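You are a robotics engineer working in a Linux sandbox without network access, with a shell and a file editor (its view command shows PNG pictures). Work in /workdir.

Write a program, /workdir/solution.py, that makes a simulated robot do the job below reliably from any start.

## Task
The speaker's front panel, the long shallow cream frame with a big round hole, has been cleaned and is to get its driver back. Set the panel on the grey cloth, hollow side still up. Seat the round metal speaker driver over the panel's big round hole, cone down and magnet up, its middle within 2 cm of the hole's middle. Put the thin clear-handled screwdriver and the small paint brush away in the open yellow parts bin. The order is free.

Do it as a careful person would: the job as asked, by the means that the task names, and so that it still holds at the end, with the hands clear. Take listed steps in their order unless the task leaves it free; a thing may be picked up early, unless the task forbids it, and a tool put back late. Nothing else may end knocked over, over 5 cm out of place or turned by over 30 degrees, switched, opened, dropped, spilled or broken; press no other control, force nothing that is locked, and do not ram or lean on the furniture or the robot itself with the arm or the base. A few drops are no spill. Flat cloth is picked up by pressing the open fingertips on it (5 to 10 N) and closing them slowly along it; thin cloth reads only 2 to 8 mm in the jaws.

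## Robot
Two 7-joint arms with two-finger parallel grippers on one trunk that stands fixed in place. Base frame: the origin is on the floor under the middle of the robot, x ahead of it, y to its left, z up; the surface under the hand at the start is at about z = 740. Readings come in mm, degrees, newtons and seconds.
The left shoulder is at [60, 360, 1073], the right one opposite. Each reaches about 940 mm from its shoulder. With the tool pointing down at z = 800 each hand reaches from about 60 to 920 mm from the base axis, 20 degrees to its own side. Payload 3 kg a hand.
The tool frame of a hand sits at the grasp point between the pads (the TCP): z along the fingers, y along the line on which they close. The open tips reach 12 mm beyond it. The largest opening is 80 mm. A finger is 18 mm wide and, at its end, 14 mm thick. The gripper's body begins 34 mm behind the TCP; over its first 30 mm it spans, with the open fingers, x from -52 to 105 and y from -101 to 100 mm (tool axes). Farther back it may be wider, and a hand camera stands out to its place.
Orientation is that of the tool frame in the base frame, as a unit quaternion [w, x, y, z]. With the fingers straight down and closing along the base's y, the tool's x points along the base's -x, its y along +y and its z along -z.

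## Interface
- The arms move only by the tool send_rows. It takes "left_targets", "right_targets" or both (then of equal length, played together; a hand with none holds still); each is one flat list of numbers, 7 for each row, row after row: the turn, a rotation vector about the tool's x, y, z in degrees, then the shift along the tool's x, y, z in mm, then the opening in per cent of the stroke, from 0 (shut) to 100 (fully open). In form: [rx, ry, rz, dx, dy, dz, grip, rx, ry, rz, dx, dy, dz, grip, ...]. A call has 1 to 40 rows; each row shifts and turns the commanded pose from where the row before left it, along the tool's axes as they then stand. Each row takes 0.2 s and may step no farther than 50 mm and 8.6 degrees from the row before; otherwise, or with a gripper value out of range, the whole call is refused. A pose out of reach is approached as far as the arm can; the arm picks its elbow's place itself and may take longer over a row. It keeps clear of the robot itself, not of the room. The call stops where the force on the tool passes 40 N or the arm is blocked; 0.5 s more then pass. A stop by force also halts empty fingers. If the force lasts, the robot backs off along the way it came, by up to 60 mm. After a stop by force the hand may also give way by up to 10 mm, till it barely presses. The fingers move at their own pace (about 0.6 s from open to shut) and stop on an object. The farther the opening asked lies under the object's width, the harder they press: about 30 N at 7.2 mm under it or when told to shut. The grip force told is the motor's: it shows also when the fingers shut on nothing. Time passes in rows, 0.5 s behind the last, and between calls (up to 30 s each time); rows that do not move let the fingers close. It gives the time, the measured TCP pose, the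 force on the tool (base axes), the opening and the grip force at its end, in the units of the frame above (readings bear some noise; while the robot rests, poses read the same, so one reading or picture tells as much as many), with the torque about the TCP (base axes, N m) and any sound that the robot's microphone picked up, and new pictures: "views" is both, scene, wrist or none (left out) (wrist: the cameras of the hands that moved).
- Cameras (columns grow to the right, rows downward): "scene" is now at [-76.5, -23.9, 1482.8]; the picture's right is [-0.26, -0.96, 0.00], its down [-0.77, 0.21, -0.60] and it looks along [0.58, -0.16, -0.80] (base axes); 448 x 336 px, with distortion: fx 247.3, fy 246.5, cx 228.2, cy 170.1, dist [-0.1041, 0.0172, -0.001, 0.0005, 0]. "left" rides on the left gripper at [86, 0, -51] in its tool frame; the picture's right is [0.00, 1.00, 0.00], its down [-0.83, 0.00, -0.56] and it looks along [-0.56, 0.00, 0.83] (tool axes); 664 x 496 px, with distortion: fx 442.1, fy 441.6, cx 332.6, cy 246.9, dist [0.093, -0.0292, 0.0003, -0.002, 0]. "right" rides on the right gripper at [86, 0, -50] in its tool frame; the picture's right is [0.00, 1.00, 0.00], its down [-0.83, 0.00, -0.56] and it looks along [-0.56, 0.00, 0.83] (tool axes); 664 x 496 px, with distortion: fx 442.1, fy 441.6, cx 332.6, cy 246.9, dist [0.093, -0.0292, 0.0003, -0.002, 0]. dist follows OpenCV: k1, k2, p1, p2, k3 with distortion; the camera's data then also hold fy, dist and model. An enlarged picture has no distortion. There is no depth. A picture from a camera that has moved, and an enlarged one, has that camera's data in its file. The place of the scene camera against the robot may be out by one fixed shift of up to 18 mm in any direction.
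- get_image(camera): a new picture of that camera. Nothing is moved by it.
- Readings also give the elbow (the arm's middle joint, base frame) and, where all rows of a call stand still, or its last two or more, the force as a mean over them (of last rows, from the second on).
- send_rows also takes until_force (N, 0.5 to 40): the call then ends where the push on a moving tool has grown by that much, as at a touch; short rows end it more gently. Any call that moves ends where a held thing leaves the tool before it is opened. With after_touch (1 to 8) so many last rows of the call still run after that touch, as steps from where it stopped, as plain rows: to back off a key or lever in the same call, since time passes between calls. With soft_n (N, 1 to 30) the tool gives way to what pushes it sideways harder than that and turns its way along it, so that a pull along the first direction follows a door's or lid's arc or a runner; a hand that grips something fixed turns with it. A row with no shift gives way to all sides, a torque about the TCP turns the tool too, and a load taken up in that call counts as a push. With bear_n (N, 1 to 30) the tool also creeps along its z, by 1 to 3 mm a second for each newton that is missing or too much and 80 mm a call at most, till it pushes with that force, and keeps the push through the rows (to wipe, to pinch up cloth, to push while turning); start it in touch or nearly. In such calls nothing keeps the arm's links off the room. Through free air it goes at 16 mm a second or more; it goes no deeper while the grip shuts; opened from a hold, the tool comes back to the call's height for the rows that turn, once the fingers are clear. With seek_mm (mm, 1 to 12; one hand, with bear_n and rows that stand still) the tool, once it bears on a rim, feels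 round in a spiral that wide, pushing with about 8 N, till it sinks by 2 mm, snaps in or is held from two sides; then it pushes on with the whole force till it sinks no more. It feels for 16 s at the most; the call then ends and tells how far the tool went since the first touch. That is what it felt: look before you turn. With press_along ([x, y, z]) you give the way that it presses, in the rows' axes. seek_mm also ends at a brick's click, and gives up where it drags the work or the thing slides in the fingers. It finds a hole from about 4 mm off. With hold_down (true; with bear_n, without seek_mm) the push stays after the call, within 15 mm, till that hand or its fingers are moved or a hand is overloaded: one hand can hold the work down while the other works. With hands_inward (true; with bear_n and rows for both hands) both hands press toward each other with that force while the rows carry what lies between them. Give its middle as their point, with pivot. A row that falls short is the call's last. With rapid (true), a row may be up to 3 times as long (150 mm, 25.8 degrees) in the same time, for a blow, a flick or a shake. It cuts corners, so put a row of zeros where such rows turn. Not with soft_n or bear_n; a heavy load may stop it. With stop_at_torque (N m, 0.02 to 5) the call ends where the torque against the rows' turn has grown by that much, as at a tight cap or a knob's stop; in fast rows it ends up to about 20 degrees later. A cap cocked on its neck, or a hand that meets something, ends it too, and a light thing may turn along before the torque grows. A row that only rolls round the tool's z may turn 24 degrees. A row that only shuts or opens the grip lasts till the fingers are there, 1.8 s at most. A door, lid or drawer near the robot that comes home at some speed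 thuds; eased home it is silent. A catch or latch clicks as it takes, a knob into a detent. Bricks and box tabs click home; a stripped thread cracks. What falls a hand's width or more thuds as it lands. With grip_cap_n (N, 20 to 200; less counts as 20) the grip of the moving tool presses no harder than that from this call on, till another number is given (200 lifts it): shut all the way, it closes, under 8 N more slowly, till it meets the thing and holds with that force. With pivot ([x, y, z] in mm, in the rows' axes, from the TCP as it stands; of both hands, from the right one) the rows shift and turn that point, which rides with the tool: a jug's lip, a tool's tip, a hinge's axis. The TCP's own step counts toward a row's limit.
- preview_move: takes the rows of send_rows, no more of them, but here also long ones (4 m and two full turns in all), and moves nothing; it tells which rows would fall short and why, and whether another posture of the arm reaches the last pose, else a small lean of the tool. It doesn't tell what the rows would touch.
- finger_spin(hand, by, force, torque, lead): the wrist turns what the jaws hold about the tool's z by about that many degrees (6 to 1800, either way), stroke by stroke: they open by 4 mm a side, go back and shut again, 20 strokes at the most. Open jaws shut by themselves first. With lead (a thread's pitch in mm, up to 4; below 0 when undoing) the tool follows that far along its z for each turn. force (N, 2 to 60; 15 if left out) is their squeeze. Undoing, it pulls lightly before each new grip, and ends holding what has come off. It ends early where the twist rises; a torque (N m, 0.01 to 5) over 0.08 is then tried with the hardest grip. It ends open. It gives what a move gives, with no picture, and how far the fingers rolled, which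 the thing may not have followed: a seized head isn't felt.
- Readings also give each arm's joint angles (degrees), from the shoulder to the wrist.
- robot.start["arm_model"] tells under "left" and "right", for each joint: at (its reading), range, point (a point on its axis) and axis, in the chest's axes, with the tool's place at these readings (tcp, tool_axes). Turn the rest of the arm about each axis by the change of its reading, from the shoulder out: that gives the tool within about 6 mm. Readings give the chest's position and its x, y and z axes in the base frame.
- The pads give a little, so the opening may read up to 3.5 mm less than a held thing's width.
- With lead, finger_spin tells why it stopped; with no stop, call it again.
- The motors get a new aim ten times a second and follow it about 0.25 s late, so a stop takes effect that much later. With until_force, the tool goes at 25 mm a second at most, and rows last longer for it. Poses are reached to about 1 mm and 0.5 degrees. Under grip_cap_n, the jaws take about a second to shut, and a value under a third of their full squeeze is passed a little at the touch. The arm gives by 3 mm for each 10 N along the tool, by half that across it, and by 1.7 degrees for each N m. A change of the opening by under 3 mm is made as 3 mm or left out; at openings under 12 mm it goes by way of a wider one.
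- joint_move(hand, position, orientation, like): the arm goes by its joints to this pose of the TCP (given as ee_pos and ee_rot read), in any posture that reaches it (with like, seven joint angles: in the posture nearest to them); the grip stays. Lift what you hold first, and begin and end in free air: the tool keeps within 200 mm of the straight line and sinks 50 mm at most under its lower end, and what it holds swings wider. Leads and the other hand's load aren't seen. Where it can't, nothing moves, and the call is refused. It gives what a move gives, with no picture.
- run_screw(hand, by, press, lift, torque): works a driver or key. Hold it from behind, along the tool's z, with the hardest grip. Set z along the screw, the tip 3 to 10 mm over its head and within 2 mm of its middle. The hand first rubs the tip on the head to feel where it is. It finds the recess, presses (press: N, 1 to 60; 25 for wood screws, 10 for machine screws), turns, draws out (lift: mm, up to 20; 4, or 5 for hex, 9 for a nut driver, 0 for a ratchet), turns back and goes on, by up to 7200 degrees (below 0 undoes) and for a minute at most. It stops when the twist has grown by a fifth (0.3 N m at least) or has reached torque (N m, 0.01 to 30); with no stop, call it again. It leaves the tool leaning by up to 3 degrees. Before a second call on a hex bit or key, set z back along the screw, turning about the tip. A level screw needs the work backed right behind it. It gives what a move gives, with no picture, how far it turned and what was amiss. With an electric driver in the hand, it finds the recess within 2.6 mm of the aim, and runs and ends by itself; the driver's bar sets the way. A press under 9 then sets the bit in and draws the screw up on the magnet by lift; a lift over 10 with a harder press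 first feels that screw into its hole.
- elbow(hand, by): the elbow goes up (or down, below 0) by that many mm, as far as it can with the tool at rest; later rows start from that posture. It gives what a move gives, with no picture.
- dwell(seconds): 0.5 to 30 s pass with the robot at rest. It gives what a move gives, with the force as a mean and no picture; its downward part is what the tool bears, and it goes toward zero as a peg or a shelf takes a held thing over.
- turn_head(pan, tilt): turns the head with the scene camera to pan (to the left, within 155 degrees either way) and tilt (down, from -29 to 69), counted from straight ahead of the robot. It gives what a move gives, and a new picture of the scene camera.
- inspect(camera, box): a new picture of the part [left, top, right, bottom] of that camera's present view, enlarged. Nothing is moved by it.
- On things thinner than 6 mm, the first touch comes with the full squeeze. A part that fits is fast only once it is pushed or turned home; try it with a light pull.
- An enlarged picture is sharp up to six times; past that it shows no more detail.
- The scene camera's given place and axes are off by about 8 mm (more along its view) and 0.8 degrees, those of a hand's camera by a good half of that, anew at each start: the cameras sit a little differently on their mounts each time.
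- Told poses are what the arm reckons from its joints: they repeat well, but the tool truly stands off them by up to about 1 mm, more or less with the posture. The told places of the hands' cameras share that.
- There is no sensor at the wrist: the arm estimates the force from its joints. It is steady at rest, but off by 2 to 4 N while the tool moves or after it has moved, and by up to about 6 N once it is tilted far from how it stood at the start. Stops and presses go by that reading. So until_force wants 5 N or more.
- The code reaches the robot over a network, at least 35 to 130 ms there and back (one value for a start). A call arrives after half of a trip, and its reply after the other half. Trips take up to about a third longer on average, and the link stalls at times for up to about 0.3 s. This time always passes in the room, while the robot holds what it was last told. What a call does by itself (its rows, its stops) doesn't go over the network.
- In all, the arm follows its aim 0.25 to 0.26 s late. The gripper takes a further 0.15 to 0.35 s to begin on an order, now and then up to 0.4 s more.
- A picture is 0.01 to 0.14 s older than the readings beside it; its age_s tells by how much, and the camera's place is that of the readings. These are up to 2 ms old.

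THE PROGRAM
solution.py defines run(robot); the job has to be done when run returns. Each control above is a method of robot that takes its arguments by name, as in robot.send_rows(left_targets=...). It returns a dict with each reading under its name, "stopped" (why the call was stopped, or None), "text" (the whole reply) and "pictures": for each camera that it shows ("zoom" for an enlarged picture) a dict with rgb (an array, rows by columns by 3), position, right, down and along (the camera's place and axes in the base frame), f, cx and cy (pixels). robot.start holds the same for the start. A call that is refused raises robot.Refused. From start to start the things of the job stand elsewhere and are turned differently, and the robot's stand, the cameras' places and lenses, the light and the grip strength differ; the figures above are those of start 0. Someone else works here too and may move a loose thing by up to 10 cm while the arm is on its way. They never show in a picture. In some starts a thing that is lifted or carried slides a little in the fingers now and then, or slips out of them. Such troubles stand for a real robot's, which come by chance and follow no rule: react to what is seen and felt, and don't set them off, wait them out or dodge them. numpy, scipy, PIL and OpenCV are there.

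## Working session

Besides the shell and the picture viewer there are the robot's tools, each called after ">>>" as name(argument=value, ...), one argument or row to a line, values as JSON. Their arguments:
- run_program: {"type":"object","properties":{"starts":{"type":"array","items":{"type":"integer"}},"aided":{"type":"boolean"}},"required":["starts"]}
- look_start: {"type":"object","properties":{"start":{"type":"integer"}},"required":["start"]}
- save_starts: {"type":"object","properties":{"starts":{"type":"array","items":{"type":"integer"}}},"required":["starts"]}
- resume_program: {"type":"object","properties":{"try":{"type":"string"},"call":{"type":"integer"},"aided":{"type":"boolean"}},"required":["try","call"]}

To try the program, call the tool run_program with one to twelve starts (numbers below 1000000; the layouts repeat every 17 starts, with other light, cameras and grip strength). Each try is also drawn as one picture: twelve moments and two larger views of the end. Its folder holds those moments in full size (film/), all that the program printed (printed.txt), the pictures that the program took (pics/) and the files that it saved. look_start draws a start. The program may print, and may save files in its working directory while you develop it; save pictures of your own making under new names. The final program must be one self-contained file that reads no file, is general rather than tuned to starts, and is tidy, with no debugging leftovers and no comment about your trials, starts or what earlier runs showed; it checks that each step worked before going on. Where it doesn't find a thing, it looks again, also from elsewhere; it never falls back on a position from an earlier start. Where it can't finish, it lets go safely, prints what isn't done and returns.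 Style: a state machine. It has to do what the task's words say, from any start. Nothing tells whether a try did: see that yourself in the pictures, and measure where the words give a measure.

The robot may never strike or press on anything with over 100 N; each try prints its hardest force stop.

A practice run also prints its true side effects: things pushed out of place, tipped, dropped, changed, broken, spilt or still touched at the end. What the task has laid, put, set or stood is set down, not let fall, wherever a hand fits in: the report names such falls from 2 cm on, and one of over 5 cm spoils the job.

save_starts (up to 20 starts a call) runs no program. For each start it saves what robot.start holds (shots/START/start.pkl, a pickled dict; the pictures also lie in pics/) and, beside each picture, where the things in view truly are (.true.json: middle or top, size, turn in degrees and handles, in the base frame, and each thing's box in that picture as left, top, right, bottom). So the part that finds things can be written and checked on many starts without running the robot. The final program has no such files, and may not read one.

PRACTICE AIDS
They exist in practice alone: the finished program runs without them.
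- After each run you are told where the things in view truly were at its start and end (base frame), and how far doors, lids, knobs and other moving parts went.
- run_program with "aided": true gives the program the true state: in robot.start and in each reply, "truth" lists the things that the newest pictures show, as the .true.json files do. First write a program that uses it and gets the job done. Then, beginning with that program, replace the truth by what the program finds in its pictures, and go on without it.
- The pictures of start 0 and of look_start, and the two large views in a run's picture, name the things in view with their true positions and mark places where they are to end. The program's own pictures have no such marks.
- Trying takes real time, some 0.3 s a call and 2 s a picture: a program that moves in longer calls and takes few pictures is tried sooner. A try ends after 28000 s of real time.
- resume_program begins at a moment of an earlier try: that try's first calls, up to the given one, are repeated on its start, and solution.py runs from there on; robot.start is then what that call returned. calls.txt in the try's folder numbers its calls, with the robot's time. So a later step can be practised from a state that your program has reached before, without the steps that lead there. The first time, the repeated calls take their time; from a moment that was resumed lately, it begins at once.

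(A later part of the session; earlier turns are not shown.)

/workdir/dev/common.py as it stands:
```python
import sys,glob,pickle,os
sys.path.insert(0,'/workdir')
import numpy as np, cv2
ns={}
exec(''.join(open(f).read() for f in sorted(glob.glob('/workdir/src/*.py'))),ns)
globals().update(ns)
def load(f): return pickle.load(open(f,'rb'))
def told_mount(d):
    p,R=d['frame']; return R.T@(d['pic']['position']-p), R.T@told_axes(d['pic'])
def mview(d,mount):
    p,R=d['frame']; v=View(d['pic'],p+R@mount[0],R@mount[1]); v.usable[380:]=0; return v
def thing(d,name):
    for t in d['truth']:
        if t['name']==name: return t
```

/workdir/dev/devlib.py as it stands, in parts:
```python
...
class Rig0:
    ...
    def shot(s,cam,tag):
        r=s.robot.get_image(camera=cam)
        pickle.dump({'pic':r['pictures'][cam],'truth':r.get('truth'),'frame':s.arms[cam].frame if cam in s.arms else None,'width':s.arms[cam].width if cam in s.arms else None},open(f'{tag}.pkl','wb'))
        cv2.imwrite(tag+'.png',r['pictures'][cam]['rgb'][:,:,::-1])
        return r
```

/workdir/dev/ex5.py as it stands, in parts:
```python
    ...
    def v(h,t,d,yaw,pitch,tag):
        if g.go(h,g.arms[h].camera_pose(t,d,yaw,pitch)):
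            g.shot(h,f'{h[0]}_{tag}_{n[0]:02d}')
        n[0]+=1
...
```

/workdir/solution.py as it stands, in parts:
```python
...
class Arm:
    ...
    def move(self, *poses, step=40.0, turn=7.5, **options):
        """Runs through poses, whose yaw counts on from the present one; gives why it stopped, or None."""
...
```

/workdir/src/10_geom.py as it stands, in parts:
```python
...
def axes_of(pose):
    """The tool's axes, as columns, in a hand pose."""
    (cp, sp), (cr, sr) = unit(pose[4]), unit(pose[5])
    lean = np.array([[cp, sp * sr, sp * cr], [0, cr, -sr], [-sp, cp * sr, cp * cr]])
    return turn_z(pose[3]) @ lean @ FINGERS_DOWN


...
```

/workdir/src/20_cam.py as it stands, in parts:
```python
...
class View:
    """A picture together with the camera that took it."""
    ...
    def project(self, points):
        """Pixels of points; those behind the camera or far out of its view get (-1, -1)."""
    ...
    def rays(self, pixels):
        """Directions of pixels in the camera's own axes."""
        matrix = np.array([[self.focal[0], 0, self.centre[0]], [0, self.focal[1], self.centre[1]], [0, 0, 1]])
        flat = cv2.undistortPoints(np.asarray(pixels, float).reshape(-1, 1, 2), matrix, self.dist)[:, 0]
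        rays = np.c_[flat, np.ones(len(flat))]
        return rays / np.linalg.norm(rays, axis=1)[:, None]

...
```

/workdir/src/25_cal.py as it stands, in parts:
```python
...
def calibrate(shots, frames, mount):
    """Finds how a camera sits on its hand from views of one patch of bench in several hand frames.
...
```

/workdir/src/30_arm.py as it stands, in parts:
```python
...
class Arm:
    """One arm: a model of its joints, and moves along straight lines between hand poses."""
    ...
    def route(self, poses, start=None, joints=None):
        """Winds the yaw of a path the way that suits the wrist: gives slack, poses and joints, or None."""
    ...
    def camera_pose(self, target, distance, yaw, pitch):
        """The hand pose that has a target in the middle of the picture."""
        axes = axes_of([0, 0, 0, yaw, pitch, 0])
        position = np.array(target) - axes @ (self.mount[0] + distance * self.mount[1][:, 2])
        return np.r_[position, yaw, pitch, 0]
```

```bash
cd /workdir/dev; cat > scanplan.py <<'E'
from common import *
class Rg:
    def __init__(s,n):
        class Rb: start=load(f'/workdir/shots/{n}/start.pkl')
        s.robot=Rb; s.last=Rb.start; s.arms={h:Arm(s,h) for h in('left','right')}
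SCAN={'left':[((730,300),500,0,8),((720,60),470,-45,5),((420,130),440,0,34),((480,60),380,-90,0),((560,220),400,-175,15),((520,200),400,60,-5)],
      'right':[((720,-100),500,30,5),((420,-380),440,0,34),((450,-120),400,0,20),((460,-200),380,90,0),((520,-260),400,175,15),((520,-330),400,-50,-5)]}
if __name__=='__main__':
  rng=np.random.default_rng(0)
  for h,sc in SCAN.items():
    for n in range(17):
        g=Rg(n);a=g.arms[h]; st=a.pose;q=None;sl=[]
        P=[]
        for t,d,y,p in sc:
            pose=a.camera_pose([*t,740],d,y,p);P.append(pose)
            r=a.route([pose],st,q)
            if r is None: sl.append(None); continue
            sl.append((round(r[0]),round(r[1][-1][3]-st[3])));st=r[1][-1];q=r[2][-1]
        if n<3 or None in sl: print(h,n,sl)
    print(np.array(P).round())
    # conditioning
    X=np.c_[rng.uniform(300,700,3000),rng.uniform(-500,300,3000),np.full(3000,742.)]
    pic=g.robot.start['pictures'][h]; errs=[]
    for trial in range(20):
        V=[];F=[]
        for pose in P:
            R=axes_of(pose);F.append((pose[:3]+rng.normal(0,.4,3),R@Rotation.from_rotvec(rng.normal(0,.06,3),degrees=True).as_matrix()))
            V.append(View(pic,pose[:3]+R@a.mount[0],R@a.mount[1]))
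        px=[v.project(X) for v in V]; ok=[(p[:,0]>0)&(p[:,0]<664)&(p[:,1]>0)&(p[:,1]<380) for p in px]
        pairs=[]
        for i,j in itertools.combinations(range(len(V)),2):
            k=np.where(ok[i]&ok[j])[0][::15]
            if len(k): pairs.append((i,j,V[i].rays(px[i][k]+rng.normal(0,.3,(len(k),2))),V[j].rays(px[j][k])))
        ns['matched_rays']=lambda s:pairs
        m,z=calibrate(V,F,a.mount)
        errs.append(np.r_[m[0]-a.mount[0],Rotation.from_matrix(a.mount[1].T@m[1]).as_rotvec(degrees=True),np.median(z)-742])
    print(np.std(errs,0).round(2))
E
python3 scanplan.py
```

```text
left 0 [(55, 0), (66, -45), (65, 45), (32, -90), (37, -85), (16, 235)]
left 1 [(60, 0), (66, -45), (65, 45), (32, -90), (37, -85), (16, 235)]
left 2 [(43, 0), (66, -45), (65, 45), (32, -90), (37, -85), (15, 235)]
[[ 587.  300. 1126.    0.    8.    0.]
 [ 615.  165. 1092.  -45.    5.    0.]
 [ 461.  130. 1089.    0.   34.    0.]
 [ 480.  187. 1003.  -90.    0.    0.]
 [ 621.  225. 1046. -175.   15.    0.]
 [ 439.   59. 1007.   60.   -5.    0.]]
[0.78 1.05 1.14 0.1  0.15 0.08 1.13]
right 0 [(60, 30), (56, -30), (44, 0), (23, 90), (28, 85), (20, -225)]
right 1 [(57, 30), (56, -30), (44, 0), (23, 90), (28, 85), (20, -225)]
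right 2 [(42, 30), (56, -30), (45, 0), (23, 90), (28, 85), (20, -225)]
[[ 579. -182. 1118.   30.    5.    0.]
 [ 461. -381. 1090.    0.   34.    0.]
 [ 415. -121. 1051.    0.   20.    0.]
 [ 461. -328. 1003.   90.    0.    0.]
 [ 582. -265. 1047.  175.   15.    0.]
 [ 415. -205. 1007.  -50.   -5.    0.]]
[0.82 0.95 1.09 0.13 0.12 0.11 1.08]
```

```bash
cd /workdir; ls; ls runs src dev; for f in src/*.py; do echo "=== $f"; cat $f; done
```

```text
dev
pics
runs
shots
solution.py
src
start0
summ.py
dev:
common.py
devlib.py
ex1.py
ex2.py
ex3.py
ex4.py
ex5.py
kin_test.py
lib0.py
meas.py
mont.py
mount7.pkl
optb.py
scanplan.py
t_cal.py
t_cal2.py

runs:
002_start0
003_start3
004_start0
005_start2
006_start6
007_start6

src:
00_head.py
10_geom.py
20_cam.py
25_cal.py
30_arm.py
=== src/00_head.py
"""Puts the screwdriver and the brush in the bin, the panel on the cloth and the driver in the panel.

Lengths are in mm and angles in degrees. A hand pose is (x, y, z, yaw, pitch, roll): with all
three angles at zero the fingers point down and the hand's camera is on the robot's side, and
a positive pitch raises the camera. A place on the bench is (x, y, heading).
"""
import itertools

import cv2
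import numpy as np
from scipy import ndimage
from scipy.optimize import least_squares
from scipy.spatial import cKDTree
from scipy.spatial.transform import Rotation

BENCH_GUESS = 740.0
=== src/10_geom.py

# ---------------------------------------------------------------- geometry

FINGERS_DOWN = np.diag([-1.0, 1.0, -1.0])


class Setback(Exception):
    """A step did not work out; the state machine decides how to go on."""


def wrap(angle, period=360.0):
    return (angle + period / 2) % period - period / 2


def unit(heading):
    return np.array([np.cos(np.radians(heading)), np.sin(np.radians(heading))])


def heading_of(vector):
    return np.degrees(np.arctan2(vector[1], vector[0]))


def turn_z(heading):
    c, s = unit(heading)
    return np.array([[c, -s, 0], [s, c, 0], [0, 0, 1]])


def axes_of(pose):
    """The tool's axes, as columns, in a hand pose."""
    (cp, sp), (cr, sr) = unit(pose[4]), unit(pose[5])
    lean = np.array([[cp, sp * sr, sp * cr], [0, cr, -sr], [-sp, cp * sr, cp * cr]])
    return turn_z(pose[3]) @ lean @ FINGERS_DOWN


def pose_of(position, axes):
    return np.r_[position, Rotation.from_matrix(axes @ FINGERS_DOWN).as_euler("ZYX", degrees=True)]


def raised(pose, by):
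    return pose + [0, 0, by, 0, 0, 0]


def at_height(pose, z):
    return raised(pose, z - pose[2])


def placed(points, place, z=0.0):
    """Points of a thing in the base frame, when the thing stands at a place at height z."""
    return np.asarray(points, float) @ turn_z(place[2]).T + [place[0], place[1], z]


def seen_from(points, place, z=0.0):
    """The inverse of placed."""
    return (np.asarray(points, float) - [place[0], place[1], z]) @ turn_z(place[2])


def between(start, end, step, turn):
    """Evenly spaced poses after start, up to and with end."""
    change = end - start
    count = int(max(1, np.ceil(np.linalg.norm(change[:3]) / step), np.ceil(np.abs(change[3:]).sum() / turn)))
    return [start + change * k / count for k in range(1, count + 1)]

=== src/20_cam.py

# ---------------------------------------------------------------- pictures

class View:
    """A picture together with the camera that took it."""

    def __init__(self, picture, position=None, axes=None, fingers=False):
        self.rgb = np.ascontiguousarray(picture["rgb"])
        self.position = np.array(picture["position"], float) if position is None else position
        self.axes = told_axes(picture) if axes is None else axes
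        self.focal = np.array([picture["f"], picture.get("fy", picture["f"])], float)
        self.centre = np.array([picture["cx"], picture["cy"]], float) - 0.5
        self.dist = np.array(picture.get("dist", np.zeros(5)), float)
        self.usable = np.ones(self.rgb.shape[:2], np.uint8)

    def project(self, points):
        """Pixels of points; those behind the camera or far out of its view get (-1, -1)."""
        local = (np.asarray(points, float) - self.position) @ self.axes
        depth = np.maximum(local[..., 2], 1e-6)
        x, y = local[..., 0] / depth, local[..., 1] / depth
        r2 = x * x + y * y
        k1, k2, p1, p2, k3 = self.dist
        gain = 1 + r2 * (k1 + r2 * (k2 + r2 * k3))
        bent = np.stack([x * gain + 2 * p1 * x * y + p2 * (r2 + 2 * x * x),
                         y * gain + 2 * p2 * x * y + p1 * (r2 + 2 * y * y)], -1)
        return np.where((r2 < 2.5)[..., None], bent * self.focal + self.centre, -1.0)

    def rays(self, pixels):
        """Directions of pixels in the camera's own axes."""
        matrix = np.array([[self.focal[0], 0, self.centre[0]], [0, self.focal[1], self.centre[1]], [0, 0, 1]])
        flat = cv2.undistortPoints(np.asarray(pixels, float).reshape(-1, 1, 2), matrix, self.dist)[:, 0]
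        rays = np.c_[flat, np.ones(len(flat))]
        return rays / np.linalg.norm(rays, axis=1)[:, None]

    def on_plane(self, pixels, z):
        rays = self.rays(pixels) @ self.axes.T
        return self.position + rays * ((z - self.position[2]) / rays[:, 2:])


def told_axes(picture):
    return Rotation.from_matrix(np.array([picture["right"], picture["down"], picture["along"]], float).T).as_matrix()

=== src/25_cal.py

def matched_rays(shots):
    """Pairs of lines of sight to the same spots, as (shot, other shot, rays, other rays)."""
    sift = cv2.SIFT_create(3000, contrastThreshold=0.01)
    found = []
    for view in shots:
        points, looks = sift.detectAndCompute(cv2.cvtColor(view.rgb, cv2.COLOR_RGB2GRAY), view.usable)
        found.append((np.array([point.pt for point in points]), looks))
    pairs = []
    for a, b in itertools.combinations(range(len(shots)), 2):
        if min(len(found[a][0]), len(found[b][0])) < 2:
            continue
        twins = [(best.queryIdx, best.trainIdx)
                 for best, second in cv2.BFMatcher().knnMatch(found[a][1], found[b][1], 2)
                 if best.distance < 0.8 * second.distance]
        if twins:
            here, there = np.array(twins).T
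            pairs.append((a, b, shots[a].rays(found[a][0][here]), shots[b].rays(found[b][0][there])))
    return pairs


def calibrate(shots, frames, mount):
    """Finds how a camera sits on its hand from views of one patch of bench in several hand frames.

    Gives the mount, the number of spots that agree with it, and those spots' heights.
    """
    pairs = matched_rays(shots)

    def changed(change):
        return mount[0] + change[:3], mount[1] @ Rotation.from_rotvec(change[3:], degrees=True).as_matrix()

    def crossings(change):
        offset, turn = changed(change)
        gaps, heights = [np.zeros(0)], [np.zeros(0)]
        for a, b, rays_a, rays_b in pairs:
            (at_a, axes_a), (at_b, axes_b) = frames[a], frames[b]
            eye_a, eye_b = at_a + axes_a @ offset, at_b + axes_b @ offset
            u, v = rays_a @ (axes_a @ turn).T, rays_b @ (axes_b @ turn).T
            normal = np.cross(u, v)
            size = np.maximum(np.linalg.norm(normal, axis=1), 1e-9)
            far_a, far_b = ((np.cross(eye_b - eye_a, ray) * normal).sum(1) / size ** 2 for ray in (v, u))
            gaps.append(normal @ (eye_b - eye_a) / size / np.hypot(far_a, far_b) * shots[a].focal[0])
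            heights.append(eye_a[2] + u[:, 2] * far_a)
        return np.concatenate(gaps), np.concatenate(heights)

    change = np.zeros(6)
    for gate in (25, 6, 2):
        gaps, heights = crossings(change)
        keep = (np.abs(gaps) < gate) & (np.abs(heights - BENCH_GUESS) < 100)
        change = least_squares(lambda c: np.r_[crossings(c)[0][keep], c / [5, 5, 5, 0.5, 0.5, 0.5]], change,
                               loss="soft_l1", f_scale=gate / 5).x
    gaps, heights = crossings(change)
    keep = (np.abs(gaps) < 1) & (np.abs(heights - BENCH_GUESS) < 100)
    return changed(change), heights[keep]

=== src/30_arm.py

# ---------------------------------------------------------------- arms

class Arm:
    """One arm: a model of its joints, and moves along straight lines between hand poses."""

    def __init__(self, rig, name):
        self.rig, self.name = rig, name
        start = rig.robot.start
        model = start["arm_model"][name]
        chest, origin = np.array(start["chest axes"]).T, np.array(start["chest position"])
        self.rest = np.array(model["at"])
        self.limits = np.array(model["range"])
        self.pivots = np.array(model["point"]) @ chest.T + origin
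        axes = np.array(model["axis"]) @ chest.T
        self.hinges = axes / np.linalg.norm(axes, axis=1)[:, None]
        self.cross = np.cross(np.eye(3)[None], self.hinges[:, None])
        self.cross2 = self.cross @ self.cross
        self.tcp = chest @ np.array(model["tcp"]) + origin
        self.tool = chest @ np.array(model["tool_axes"]).T
        self.shoulder = self.pivots[0]
        self.opening = self.width
        self.aim = None
        told = start["pictures"][name]
        position, axes = self.frame
        self.mount = axes.T @ (told["position"] - position), axes.T @ told_axes(told)

    def reading(self, what):
        return np.array(self.rig.last[f"{self.name}_{what}"], float)

    @property
    def width(self):
        return float(self.reading("width"))

    @property
    def frame(self):
        return self.reading("ee_pos"), Rotation.from_quat(np.roll(self.reading("ee_rot"), -1)).as_matrix()

    @property
    def pose(self):
        return pose_of(*self.frame)

    def chain(self, joints):
        """The tool's position and axes, and each joint's point and axis, at these joint angles."""
        angles = np.radians(joints - self.rest)[:, None, None]
        turns = np.eye(3) + np.sin(angles) * self.cross + (1 - np.cos(angles)) * self.cross2
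        turn, shift, points, hinges = np.eye(3), np.zeros(3), np.empty((7, 3)), np.empty((7, 3))
        for i in range(7):
            points[i], hinges[i] = turn @ self.pivots[i] + shift, turn @ self.hinges[i]
            turn = turn @ turns[i]
            shift = points[i] - turn @ self.pivots[i]
        return turn @ self.tcp + shift, turn @ self.tool, points, hinges

    def follow(self, joints, pose):
        """The joint angles after the least change that reaches a nearby pose, or None."""
        goal = axes_of(pose)
        for _ in range(8):
            position, axes, points, hinges = self.chain(joints)
            twist = goal @ axes.T
            twist = twist - twist.T
            error = np.r_[(pose[:3] - position) / 1000, twist[2, 1] / 2, twist[0, 2] / 2, twist[1, 0] / 2]
            if np.abs(error).max() < 1e-3:
                return joints
            jacobian = np.vstack([np.cross(hinges, position - points).T / 1000, hinges.T])
            step = jacobian.T @ np.linalg.solve(jacobian @ jacobian.T + 1e-5 * np.eye(6), error)
            joints = joints + np.degrees(step)
        return None

    def slack(self, joints):
        """Degrees left before a joint's stop or the stretched elbow."""
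        return min((joints - self.limits[:, 0]).min(), (self.limits[:, 1] - joints).min(), joints[3] - 32)

    def trace(self, poses, start=None, joints=None):
        """Predicts a path: gives its least slack and the joint angles at each pose, or None."""
        start = self.pose if start is None else start
        joints = self.reading("joint angles") if joints is None else joints
        slack, allowed, passed = np.inf, min(3.0, self.slack(joints) - 2), []
        for pose in poses:
            for point in between(start, pose, 70, 20):
                joints = self.follow(joints, point)
                if joints is None or self.slack(joints) < allowed:
                    return None
                slack = min(slack, self.slack(joints))
            passed.append(joints)
            start = pose
        return slack, passed

    def route(self, poses, start=None, joints=None):
        """Winds the yaw of a path the way that suits the wrist: gives slack, poses and joints, or None."""
        start = self.pose if start is None else start
        best = None
        short = wrap(poses[0][3] - start[3])
        for spin in (short, short - np.copysign(360, short)):
            wound = [pose + [0, 0, 0, start[3] + spin - poses[0][3], 0, 0] for pose in poses]
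            traced = self.trace(wound, start, joints)
            if traced and (best is None or traced[0] > best[0]):
                best = traced[0], wound, traced[1]
            if best and best[0] > 10:
                break
        return best

    def send(self, rows, **options):
        self.rig.last = self.rig.robot.send_rows(
            **{f"{self.name}_targets": [float(value) for row in rows for value in row]}, **options)
        return self.rig.last["stopped"]

    def move(self, *poses, step=40.0, turn=7.5, **options):
        """Runs through poses, whose yaw counts on from the present one; gives why it stopped, or None."""
        start = self.pose
        if self.aim is not None:
            start = np.r_[self.aim[:3], start[3] + wrap(self.aim[3] - start[3]), self.aim[4:]]
        rows = []
        for pose in poses:
            for point in between(start, pose, step, turn):
                axes = axes_of(start)
                rows.append([*Rotation.from_matrix(axes.T @ axes_of(point)).as_rotvec(degrees=True),
                             *axes.T @ (point[:3] - start[:3]), self.opening / 0.8])
                start = point
        self.aim = None
        for first in range(0, len(rows), 40):
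            stopped = self.send(rows[first:first + 40], **options)
            if stopped:
                return stopped
        if not self.is_at(start, 4, 2):
            return "the arm fell short"
        self.aim = start
        return None

    def is_at(self, pose, mm, degrees):
        position, axes = self.frame
        return (np.linalg.norm(position - pose[:3]) < mm
                and np.degrees(Rotation.from_matrix(axes.T @ axes_of(pose)).magnitude()) < degrees)

    def grip(self, opening):
        self.opening = opening
        self.send([[0, 0, 0, 0, 0, 0, opening / 0.8]])

    def camera_pose(self, target, distance, yaw, pitch):
        """The hand pose that has a target in the middle of the picture."""
        axes = axes_of([0, 0, 0, yaw, pitch, 0])
        position = np.array(target) - axes @ (self.mount[0] + distance * self.mount[1][:, 2])
        return np.r_[position, yaw, pitch, 0]
```

```bash
cd /workdir; for f in dev/common.py dev/devlib.py dev/mont.py dev/meas.py dev/scanplan.py summ.py; do echo "=== $f"; cat $f; done; python summ.py 0 1
```

```text
=== dev/common.py
import sys,glob,pickle,os
sys.path.insert(0,'/workdir')
import numpy as np, cv2
ns={}
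exec(''.join(open(f).read() for f in sorted(glob.glob('/workdir/src/*.py'))),ns)
globals().update(ns)
def load(f): return pickle.load(open(f,'rb'))
def told_mount(d):
    p,R=d['frame']; return R.T@(d['pic']['position']-p), R.T@told_axes(d['pic'])
def mview(d,mount):
    p,R=d['frame']; v=View(d['pic'],p+R@mount[0],R@mount[1]); v.usable[380:]=0; return v
def thing(d,name):
    for t in d['truth']:
        if t['name']==name: return t
=== dev/devlib.py
import pickle
class Rig0:
    def __init__(s,robot):
        s.robot=robot; s.last=robot.start
        s.arms={h:Arm(s,h) for h in ('left','right')}
        s.n=0
    def go(s,h,*poses,**kw):
        a=s.arms[h]; r=a.route([np.array(p,float) for p in poses])
        if r is None: print('NO ROUTE',h,poses); return False
        st=a.move(*r[1],**kw)
        print('go',h,r[1][-1].round(1),'err',(a.pose-r[1][-1]).round(1),st,'dq',(a.reading('joint angles')-r[2][-1]).round(0),'slack',round(r[0]),'F',a.reading('force'),'w',a.width)
        return st is None
    def shot(s,cam,tag):
        r=s.robot.get_image(camera=cam)
        pickle.dump({'pic':r['pictures'][cam],'truth':r.get('truth'),'frame':s.arms[cam].frame if cam in s.arms else None,'width':s.arms[cam].width if cam in s.arms else None},open(f'{tag}.pkl','wb'))
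        cv2.imwrite(tag+'.png',r['pictures'][cam]['rgb'][:,:,::-1])
        return r
=== dev/mont.py
import sys
from PIL import Image
out=sys.argv[1]; cols=int(sys.argv[2]); fs=sys.argv[3:]
ims=[Image.open(f).convert('RGB') for f in fs]
w=max(i.width for i in ims);h=max(i.height for i in ims)
W=Image.new('RGB',(w*cols,h*((len(ims)+cols-1)//cols)))
for i,im in enumerate(ims): W.paste(im,(w*(i%cols),h*(i//cols)))
if W.width>2000: W=W.resize((2000,int(W.height*2000/W.width)),Image.LANCZOS)
W.save(out)
=== dev/meas.py
from common import *
def plane(view,origin,ex,ey,xr,yr,s=3,grid=20):
    xs=np.arange(xr[0],xr[1],1/s);ys=np.arange(yr[1],yr[0],-1/s)
    P=origin+xs[None,:,None]*ex+ys[:,None,None]*ey
    px=view.project(P).astype(np.float32)
    im=cv2.remap(view.rgb,px[...,0],px[...,1],cv2.INTER_CUBIC).copy()
    for x in range(int(np.ceil(xr[0]/grid)*grid),xr[1],grid):
        c=int((x-xr[0])*s); im[:,c]=im[:,c]*0.6+np.array([0,100,100]); cv2.putText(im,str(x),(c+1,12),0,0.4,(255,0,0),1)
    for y in range(int(np.ceil(yr[0]/grid)*grid)+0,yr[1],grid):
        r=min(int((yr[1]-y)*s),im.shape[0]-1); im[r]=im[r]*0.6+np.array([0,100,100]); cv2.putText(im,str(y),(1,r-2),0,0.4,(255,0,0),1)
    return im
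def top(view,place,z,xr,yr,s=3,grid=20):
    R=turn_z(place[2]); return plane(view,np.array([place[0],place[1],z]),R[:,0],R[:,1],xr,yr,s,grid)
def save(name,ims,cols):
    h=max(i.shape[0] for i in ims);w=max(i.shape[1] for i in ims)
    W=np.zeros((h*((len(ims)+cols-1)//cols),w*cols,3),np.uint8)
    for k,i in enumerate(ims): W[h*(k//cols):h*(k//cols)+i.shape[0],w*(k%cols):w*(k%cols)+i.shape[1]]=i
    cv2.imwrite(f'/workdir/pics/{name}.png',W[:,:,::-1])
if __name__=='__main__':
    M=load('mount7.pkl')
    V={k:mview(load(f'/workdir/runs/007_start6/l_bin_0{k}.pkl'),M['l']) for k in range(5,10)}
    pl=(648,146,7)
    R=turn_z(7); o=np.array([648,146,740.])
    ims=[top(V[7],pl,865,(-140,140),(-95,95)),top(V[5],pl,865,(-140,140),(-95,95)),top(V[7],pl,743.5,(-140,140),(-95,95)),top(V[5],pl,743.5,(-140,140),(-95,95)),top(V[6],pl,743.5,(-140,140),(-95,95)),top(V[7],pl,805,(-140,140),(-95,95))]
    save('a',ims,2)
=== dev/scanplan.py
from common import *
class Rg:
    def __init__(s,n):
        class Rb: start=load(f'/workdir/shots/{n}/start.pkl')
        s.robot=Rb; s.last=Rb.start; s.arms={h:Arm(s,h) for h in('left','right')}
SCAN={'left':[((730,300),500,0,8),((720,60),470,-45,5),((420,130),440,0,34),((480,60),380,-90,0),((560,220),400,-175,15),((520,200),400,60,-5)],
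      'right':[((720,-100),500,30,5),((420,-380),440,0,34),((450,-120),400,0,20),((460,-200),380,90,0),((520,-260),400,175,15),((520,-330),400,-50,-5)]}
if __name__=='__main__':
  rng=np.random.default_rng(0)
  for h,sc in SCAN.items():
    for n in range(17):
        g=Rg(n);a=g.arms[h]; st=a.pose;q=None;sl=[]
        P=[]
        for t,d,y,p in sc:
            pose=a.camera_pose([*t,740],d,y,p);P.append(pose)
            r=a.route([pose],st,q)
            if r is None: sl.append(None); continue
            sl.append((round(r[0]),round(r[1][-1][3]-st[3])));st=r[1][-1];q=r[2][-1]
        if n<3 or None in sl: print(h,n,sl)
    print(np.array(P).round())
    # conditioning
    X=np.c_[rng.uniform(300,700,3000),rng.uniform(-500,300,3000),np.full(3000,742.)]
    pic=g.robot.start['pictures'][h]; errs=[]
    for trial in range(20):
        V=[];F=[]
        for pose in P:
            R=axes_of(pose);F.append((pose[:3]+rng.normal(0,.4,3),R@Rotation.from_rotvec(rng.normal(0,.06,3),degrees=True).as_matrix()))
            V.append(View(pic,pose[:3]+R@a.mount[0],R@a.mount[1]))
        px=[v.project(X) for v in V]; ok=[(p[:,0]>0)&(p[:,0]<664)&(p[:,1]>0)&(p[:,1]<380) for p in px]
        pairs=[]
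        for i,j in itertools.combinations(range(len(V)),2):
            k=np.where(ok[i]&ok[j])[0][::15]
            if len(k): pairs.append((i,j,V[i].rays(px[i][k]+rng.normal(0,.3,(len(k),2))),V[j].rays(px[j][k])))
        ns['matched_rays']=lambda s:pairs
        m,z=calibrate(V,F,a.mount)
        errs.append(np.r_[m[0]-a.mount[0],Rotation.from_matrix(a.mount[1].T@m[1]).as_rotvec(degrees=True),np.median(z)-742])
    print(np.std(errs,0).round(2))
=== summ.py
import json,pickle,sys
for s in map(int,sys.argv[1:]):
    d=pickle.load(open(f'shots/{s}/start.pkl','rb'))
    T={}
    for c in ['scene','left','right']:
        for t in json.load(open(f'shots/{s}/pics/000_{c}.true.json'))['things']: T[t['name']]=t
    print('--',s,d['left_ee_pos'],d['right_ee_pos'],d['head pan, tilt'],d['pictures']['scene']['position'],d['chest position'])
    for n in ['speaker front panel','front panel driver seat','grey cleaning cloth','speaker driver','clear tester screwdriver','yellow parts bin','small paint brush','yellow speaker cabinet']:
        t=T.get(n)
        if t: print('   ',n,t.get('centre',t.get('top')),t.get('size'),t.get('yaw'),t.get('tilt'),t.get('foot_top_z'),t.get('corners',''))
        else: print('   ',n,'MISSING')
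-- 0 [491.6, 167.2, 1172.0] [588.8, -308.7, 1114.2] [-15.3, 53.4] [ -76.5  -23.9 1482.8] [0.1, 0.1, 1072.9]
    speaker front panel [475.0, -340.0, 773.0] [122.0, 232.0, 66.0] -90.0 0 [740.0, 806.0] 
    front panel driver seat [483.0, -340.0, 752.0] [92.0, 92.0] -90.0 None None 
    grey cleaning cloth [466.0, 141.0, 742.0] None None None None [[587.0, 277.0, 743.0], [347.0, 288.0, 743.0], [338.0, 8.0, 741.0], [579.0, -3.0, 743.0]]
    speaker driver [477.0, -192.0, 764.0] [94.0, 94.0, 49.0] -84.0 0 [740.0, 789.0] 
    clear tester screwdriver [492.0, -53.0, 745.0] [12.0, 10.0, 135.0] 140.0 93 [736.0, 753.0] 
    yellow parts bin [806.0, 108.0, 802.0] [150.0, 235.0, 125.0] 44.0 0 [740.0, 865.0] 
    small paint brush [861.0, 350.0, 745.0] [170.0, 28.0, 10.0] 96.0 0 [740.0, 750.0] 
    yellow speaker cabinet [794.0, -118.0, 797.0] [122.0, 232.0, 115.0] -84.0 0 [740.0, 855.0] 
-- 1 [576.7, 202.0, 1099.1] [542.9, -224.3, 1103.7] [-12.9, 51.8] [ -73.3  -20.8 1485.4] [-0.1, -0.0, 1073.0]
    speaker front panel [425.0, -340.0, 773.0] [122.0, 232.0, 66.0] -90.0 0 [740.0, 806.0] 
    front panel driver seat [433.0, -340.0, 752.0] [92.0, 92.0] -90.0 None None 
    grey cleaning cloth [416.0, 141.0, 742.0] None None None None [[537.0, 278.0, 743.0], [297.0, 288.0, 743.0], [288.0, 8.0, 741.0], [529.0, -3.0, 743.0]]
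    speaker driver [373.0, -182.0, 764.0] [94.0, 94.0, 49.0] -90.0 0 [740.0, 789.0] 
    clear tester screwdriver [442.0, -53.0, 745.0] [12.0, 10.0, 135.0] 140.0 93 [736.0, 753.0] 
    yellow parts bin [752.0, 102.0, 802.0] [150.0, 235.0, 125.0] 126.0 0 [740.0, 865.0] 
    small paint brush [775.0, 315.0, 745.0] [170.0, 28.0, 10.0] -153.0 0 [740.0, 750.0] 
    yellow speaker cabinet [744.0, -118.0, 797.0] [122.0, 232.0, 115.0] -84.0 0 [740.0, 855.0] 
```

```bash
cd /workdir; cat solution.py | tail -n 120 | head -n 5; cat dev/ex5.py; cat dev/ex4.py | head -60; python - <<'E'
import json,pickle
for s in range(17):
    T={}
    for c in ['scene','left','right']:
        for t in json.load(open(f'shots/{s}/pics/000_{c}.true.json'))['things']: T[t['name']]=t
    out=[]
    for n in ['speaker front panel','grey cleaning cloth','speaker driver','clear tester screwdriver','yellow parts bin','small paint brush']:
        t=T.get(n); out.append('%s(%d,%d,%s)'%(n.split()[-1][:5],t['centre'][0],t['centre'][1],t.get('yaw')) if t else '-')
    print(s,' '.join(out))
print(list(T))
E
```

```text
            twist = twist - twist.T
            error = np.r_[(pose[:3] - position) / 1000, twist[2, 1] / 2, twist[0, 2] / 2, twist[1, 0] / 2]
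            if np.abs(error).max() < 1e-3:
                return joints
            jacobian = np.vstack([np.cross(hinges, position - points).T / 1000, hinges.T])
def run(robot):
    g=Rig0(robot)
    n=[0]
    def v(h,t,d,yaw,pitch,tag):
        if g.go(h,g.arms[h].camera_pose(t,d,yaw,pitch)):
            g.shot(h,f'{h[0]}_{tag}_{n[0]:02d}')
        n[0]+=1
    T={t['name']:t for t in robot.start['truth']}
    c=T['grey cleaning cloth']['centre']; b=T['yellow parts bin']['centre']; p=T['speaker front panel']['centre']; d=T['speaker driver']['centre']; br=T['small paint brush']['centre']; s=T['clear tester screwdriver']['centre']
    g.go('right',[450,-450,1100,0,0,0])
    for yaw,pitch in [(0,34),(-70,20),(-140,5),(50,5)]: v('left',[c[0]+60,c[1],740],380,yaw,pitch,'cal')
    for yaw,pitch,dist in [(0,34,380),(0,10,340),(-80,10,340),(-170,20,360),(70,-10,340),(0,-25,340)]: v('left',b,dist,yaw,pitch,'bin')
    for yaw,pitch,dist in [(0,25,260),(-60,5,260)]: v('left',br,dist,yaw,pitch,'brush')
    g.go('left',[500,200,1000,0,0,0])
    for yaw,pitch,dist in [(-40,34,170),(-40,0,170)]: v('left',s,dist,yaw,pitch,'sd')
    g.go('left',[450,400,1100,0,0,0])
    for yaw,pitch in [(0,34),(70,20),(140,5),(-50,5)]: v('right',[d[0]+60,d[1],740],380,yaw,pitch,'cal')
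    for yaw,pitch,dist in [(90,34,240),(90,0,240),(0,34,280),(0,10,260),(170,20,260)]: v('right',p,dist,yaw,pitch,'panel')
    for yaw,pitch,dist in [(90,34,190),(90,-10,190),(0,20,190)]: v('right',d,dist,yaw,pitch,'driver')
def truth(r,name):
    for t in r.get('truth') or []:
        if t['name']==name: return t
def u(a): return np.array([np.cos(np.radians(a)),np.sin(np.radians(a)),0])
def run(robot):
    g=Rig(robot)
    def tell(cam,tag,names):
        r=g.shot(cam,tag)
        for n in names: print('   TRUE',tag,truth(r,n))
    def job(name,tag,c,fwd,back,binyaw,binc,L,pb):
        # fwd: direction of the free end
        g.grip['left']=45
        R=down(fwd-180,43)
        p=np.array(c)-u(fwd)*back
        g.go('left',[p[0],p[1],900],R); tell('left',tag+'0',[name])
        g.go('left',[p[0],p[1],770],R)
        g.go('left',[p[0],p[1],745],R,step=5,until_force=6)
        q,_=g.pose('left'); g.go('left',q+[0,0,1.0],R)
        g.setgrip('left',0); tell('left',tag+'1',[name])
        g.go('left',[p[0],p[1],800],R,step=10); tell('left',tag+'2',[name])
        g.go('left',[p[0],p[1],900],R,step=20); tell('left',tag+'2b',[name])
        b=np.array(binc)-u(binyaw)*L/2
        g.go('left',[b[0],b[1],900],down(binyaw-180,43),step=25,turn=5)
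        R=down(binyaw-180,pb)
        g.go('left',[b[0],b[1],900],R,step=25,turn=5); tell('left',tag+'3',[name])
        g.go('left',[b[0],b[1],820],R,step=5,until_force=6); tell('left',tag+'4',[name])
        g.setgrip('left',40)
        g.go('left',[b[0],b[1],950],R); tell('left',tag+'5',[name])
    job('clear tester screwdriver','sd',[392,-153,0],-130,55,-173+90,[647,35,0],90,-5)
    job('small paint brush','br',[415,231,0],177,68,-173+90+180,[647,35,0],110,0)
0 panel(475,-340,-90.0) cloth(466,141,None) drive(477,-192,-84.0) screw(492,-53,140.0) bin(806,108,44.0) brush(861,350,96.0)
1 panel(425,-340,-90.0) cloth(416,141,None) drive(373,-182,-90.0) screw(442,-53,140.0) bin(752,102,126.0) brush(775,315,-153.0)
2 panel(375,-440,-90.0) cloth(366,41,None) drive(353,-288,19.0) screw(392,-153,140.0) bin(647,35,-173.0) brush(415,231,-3.0)
3 panel(475,-340,-90.0) cloth(466,141,None) drive(440,-191,141.0) screw(492,-53,140.0) bin(773,136,177.0) brush(713,365,116.0)
4 panel(475,-440,-90.0) cloth(466,41,None) drive(408,-291,-38.0) screw(492,-153,140.0) bin(807,-8,-178.0) brush(846,286,74.0)
5 panel(425,-440,-90.0) cloth(416,41,None) drive(444,-296,-42.0) screw(442,-153,140.0) bin(698,6,-68.0) brush(817,240,126.0)
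6 panel(337,-409,84.0) cloth(366,91,None) drive(359,-239,7.0) screw(392,-103,140.0) bin(648,146,97.0) brush(715,357,114.0)
7 panel(456,-414,-91.0) cloth(466,141,None) drive(423,-210,79.0) screw(492,-53,140.0) bin(806,217,101.0) brush(748,410,-45.0)
8 panel(475,-390,-90.0) cloth(466,91,None) drive(490,-239,178.0) screw(492,-103,140.0) bin(739,85,-152.0) brush(780,434,-168.0)
9 panel(475,-390,-90.0) cloth(466,91,None) drive(481,-241,-25.0) screw(492,-103,140.0) bin(749,58,-164.0) brush(799,349,-160.0)
10 panel(425,-390,-90.0) cloth(416,91,None) drive(433,-249,-138.0) screw(442,-103,140.0) bin(743,55,-7.0) brush(716,395,107.0)
11 panel(355,-353,-86.0) cloth(366,141,None) drive(385,-211,-172.0) screw(392,-53,140.0) bin(641,82,-78.0) brush(723,311,148.0)
12 panel(425,-340,-90.0) cloth(416,141,None) drive(447,-209,10.0) screw(442,-53,140.0) bin(621,173,-179.0) brush(722,409,-69.0)
13 panel(425,-440,-90.0) cloth(416,41,None) drive(415,-314,-174.0) screw(442,-153,140.0) bin(748,121,-106.0) brush(690,327,74.0)
14 panel(475,-390,-90.0) cloth(466,91,None) drive(480,-251,99.0) screw(492,-103,140.0) bin(785,80,-179.0) brush(770,347,-83.0)
15 panel(425,-340,-90.0) cloth(416,141,None) drive(437,-166,-139.0) screw(442,-53,140.0) bin(749,202,168.0) brush(721,437,-28.0)
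16 panel(447,-369,94.0) cloth(466,91,None) drive(473,-230,89.0) screw(492,-103,140.0) bin(800,48,173.0) brush(841,329,154.0)
['speaker front panel', 'grey cleaning cloth', 'speaker driver', 'front panel driver seat', 'clear tester screwdriver', 'yellow parts bin', 'small paint brush', 'memory stick cap', 'yellow charger board', 'black memory stick', 'tall subwoofer bass knob', 'tan tone board', 'yellow speaker cabinet', 'maroon cover plate']
```

View /workdir/start0/pics/000_scene.png

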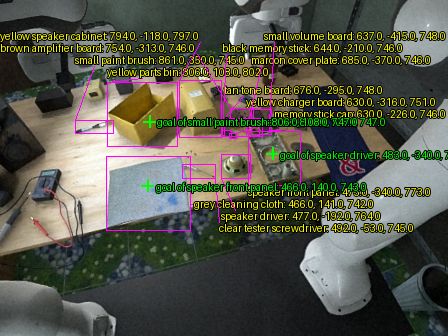

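```bash
cd /workdir; cat > dev/ex6.py <<'E'
SCAN={'left':[((730,300),500,0,8),((720,60),470,-45,5),((420,130),440,0,34),((480,60),380,-90,0),((560,220),400,-175,15),((520,200),400,60,-5)],
      'right':[((720,-100),500,30,5),((420,-380),440,0,34),((450,-120),400,0,20),((460,-200),380,90,0),((520,-260),400,175,15),((520,-330),400,-50,-5)]}
def run(robot):
    g=Rig0(robot)
    T={t['name']:t for t in robot.start['truth']}
    def go(h,pose):
        a=g.arms[h]; r=a.route([np.array(pose,float)])
        if r is None: print('NO ROUTE',h,np.round(pose)); return False
        st=a.move(*r[1])
        if st: print('stopped',h,st)
        return st is None
    def v(h,t,d,yaw,pitch,tag):
        if go(h,g.arms[h].camera_pose(t,d,yaw,pitch)):
            r=g.shot(h,f'{h[0]}_{tag}')
            for t in r['truth']: T[t['name']]=t
    go('right',[450,-450,1100,0,0,0])
    for k,(t,d,y,p) in enumerate(SCAN['left']): v('left',[*t,740],d,y,p,f'scan{k}')
    def close(h,name,tag,views):
        c=np.array(T[name]['centre'],float); c[2]=min(c[2],760)
        for k,(d,y,p) in enumerate(views):
            a=g.arms[h]
            for dy,dp in [(0,0),(0,-10),(0,-20),(30,0),(-30,0),(0,-34)]:
                pose=a.camera_pose(c,d,y+dy,p+dp)
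                if a.route([pose]) and pose[2]>915: v(h,c,d,y+dy,p+dp,f'{tag}{k}'); break
            else: print('no view',tag,k)
    close('left','small paint brush','brush',[(330,0,25)])
    close('left','yellow parts bin','bin',[(400,0,20)])
    close('left','clear tester screwdriver','sd',[(290,50,34)])
    go('left',[450,400,1100,0,0,0])
    for k,(t,d,y,p) in enumerate(SCAN['right']): v('right',[*t,740],d,y,p,f'scan{k}')
    close('right','speaker front panel','panel',[(300,90,30),(330,0,10)])
    close('right','speaker driver','driver',[(280,60,34)])
    go('right',[450,-450,1100,0,0,0])
    g.shot('scene','scene')
E
cat src/*.py dev/devlib.py dev/ex6.py > solution.py
```

```text
(no output)
```

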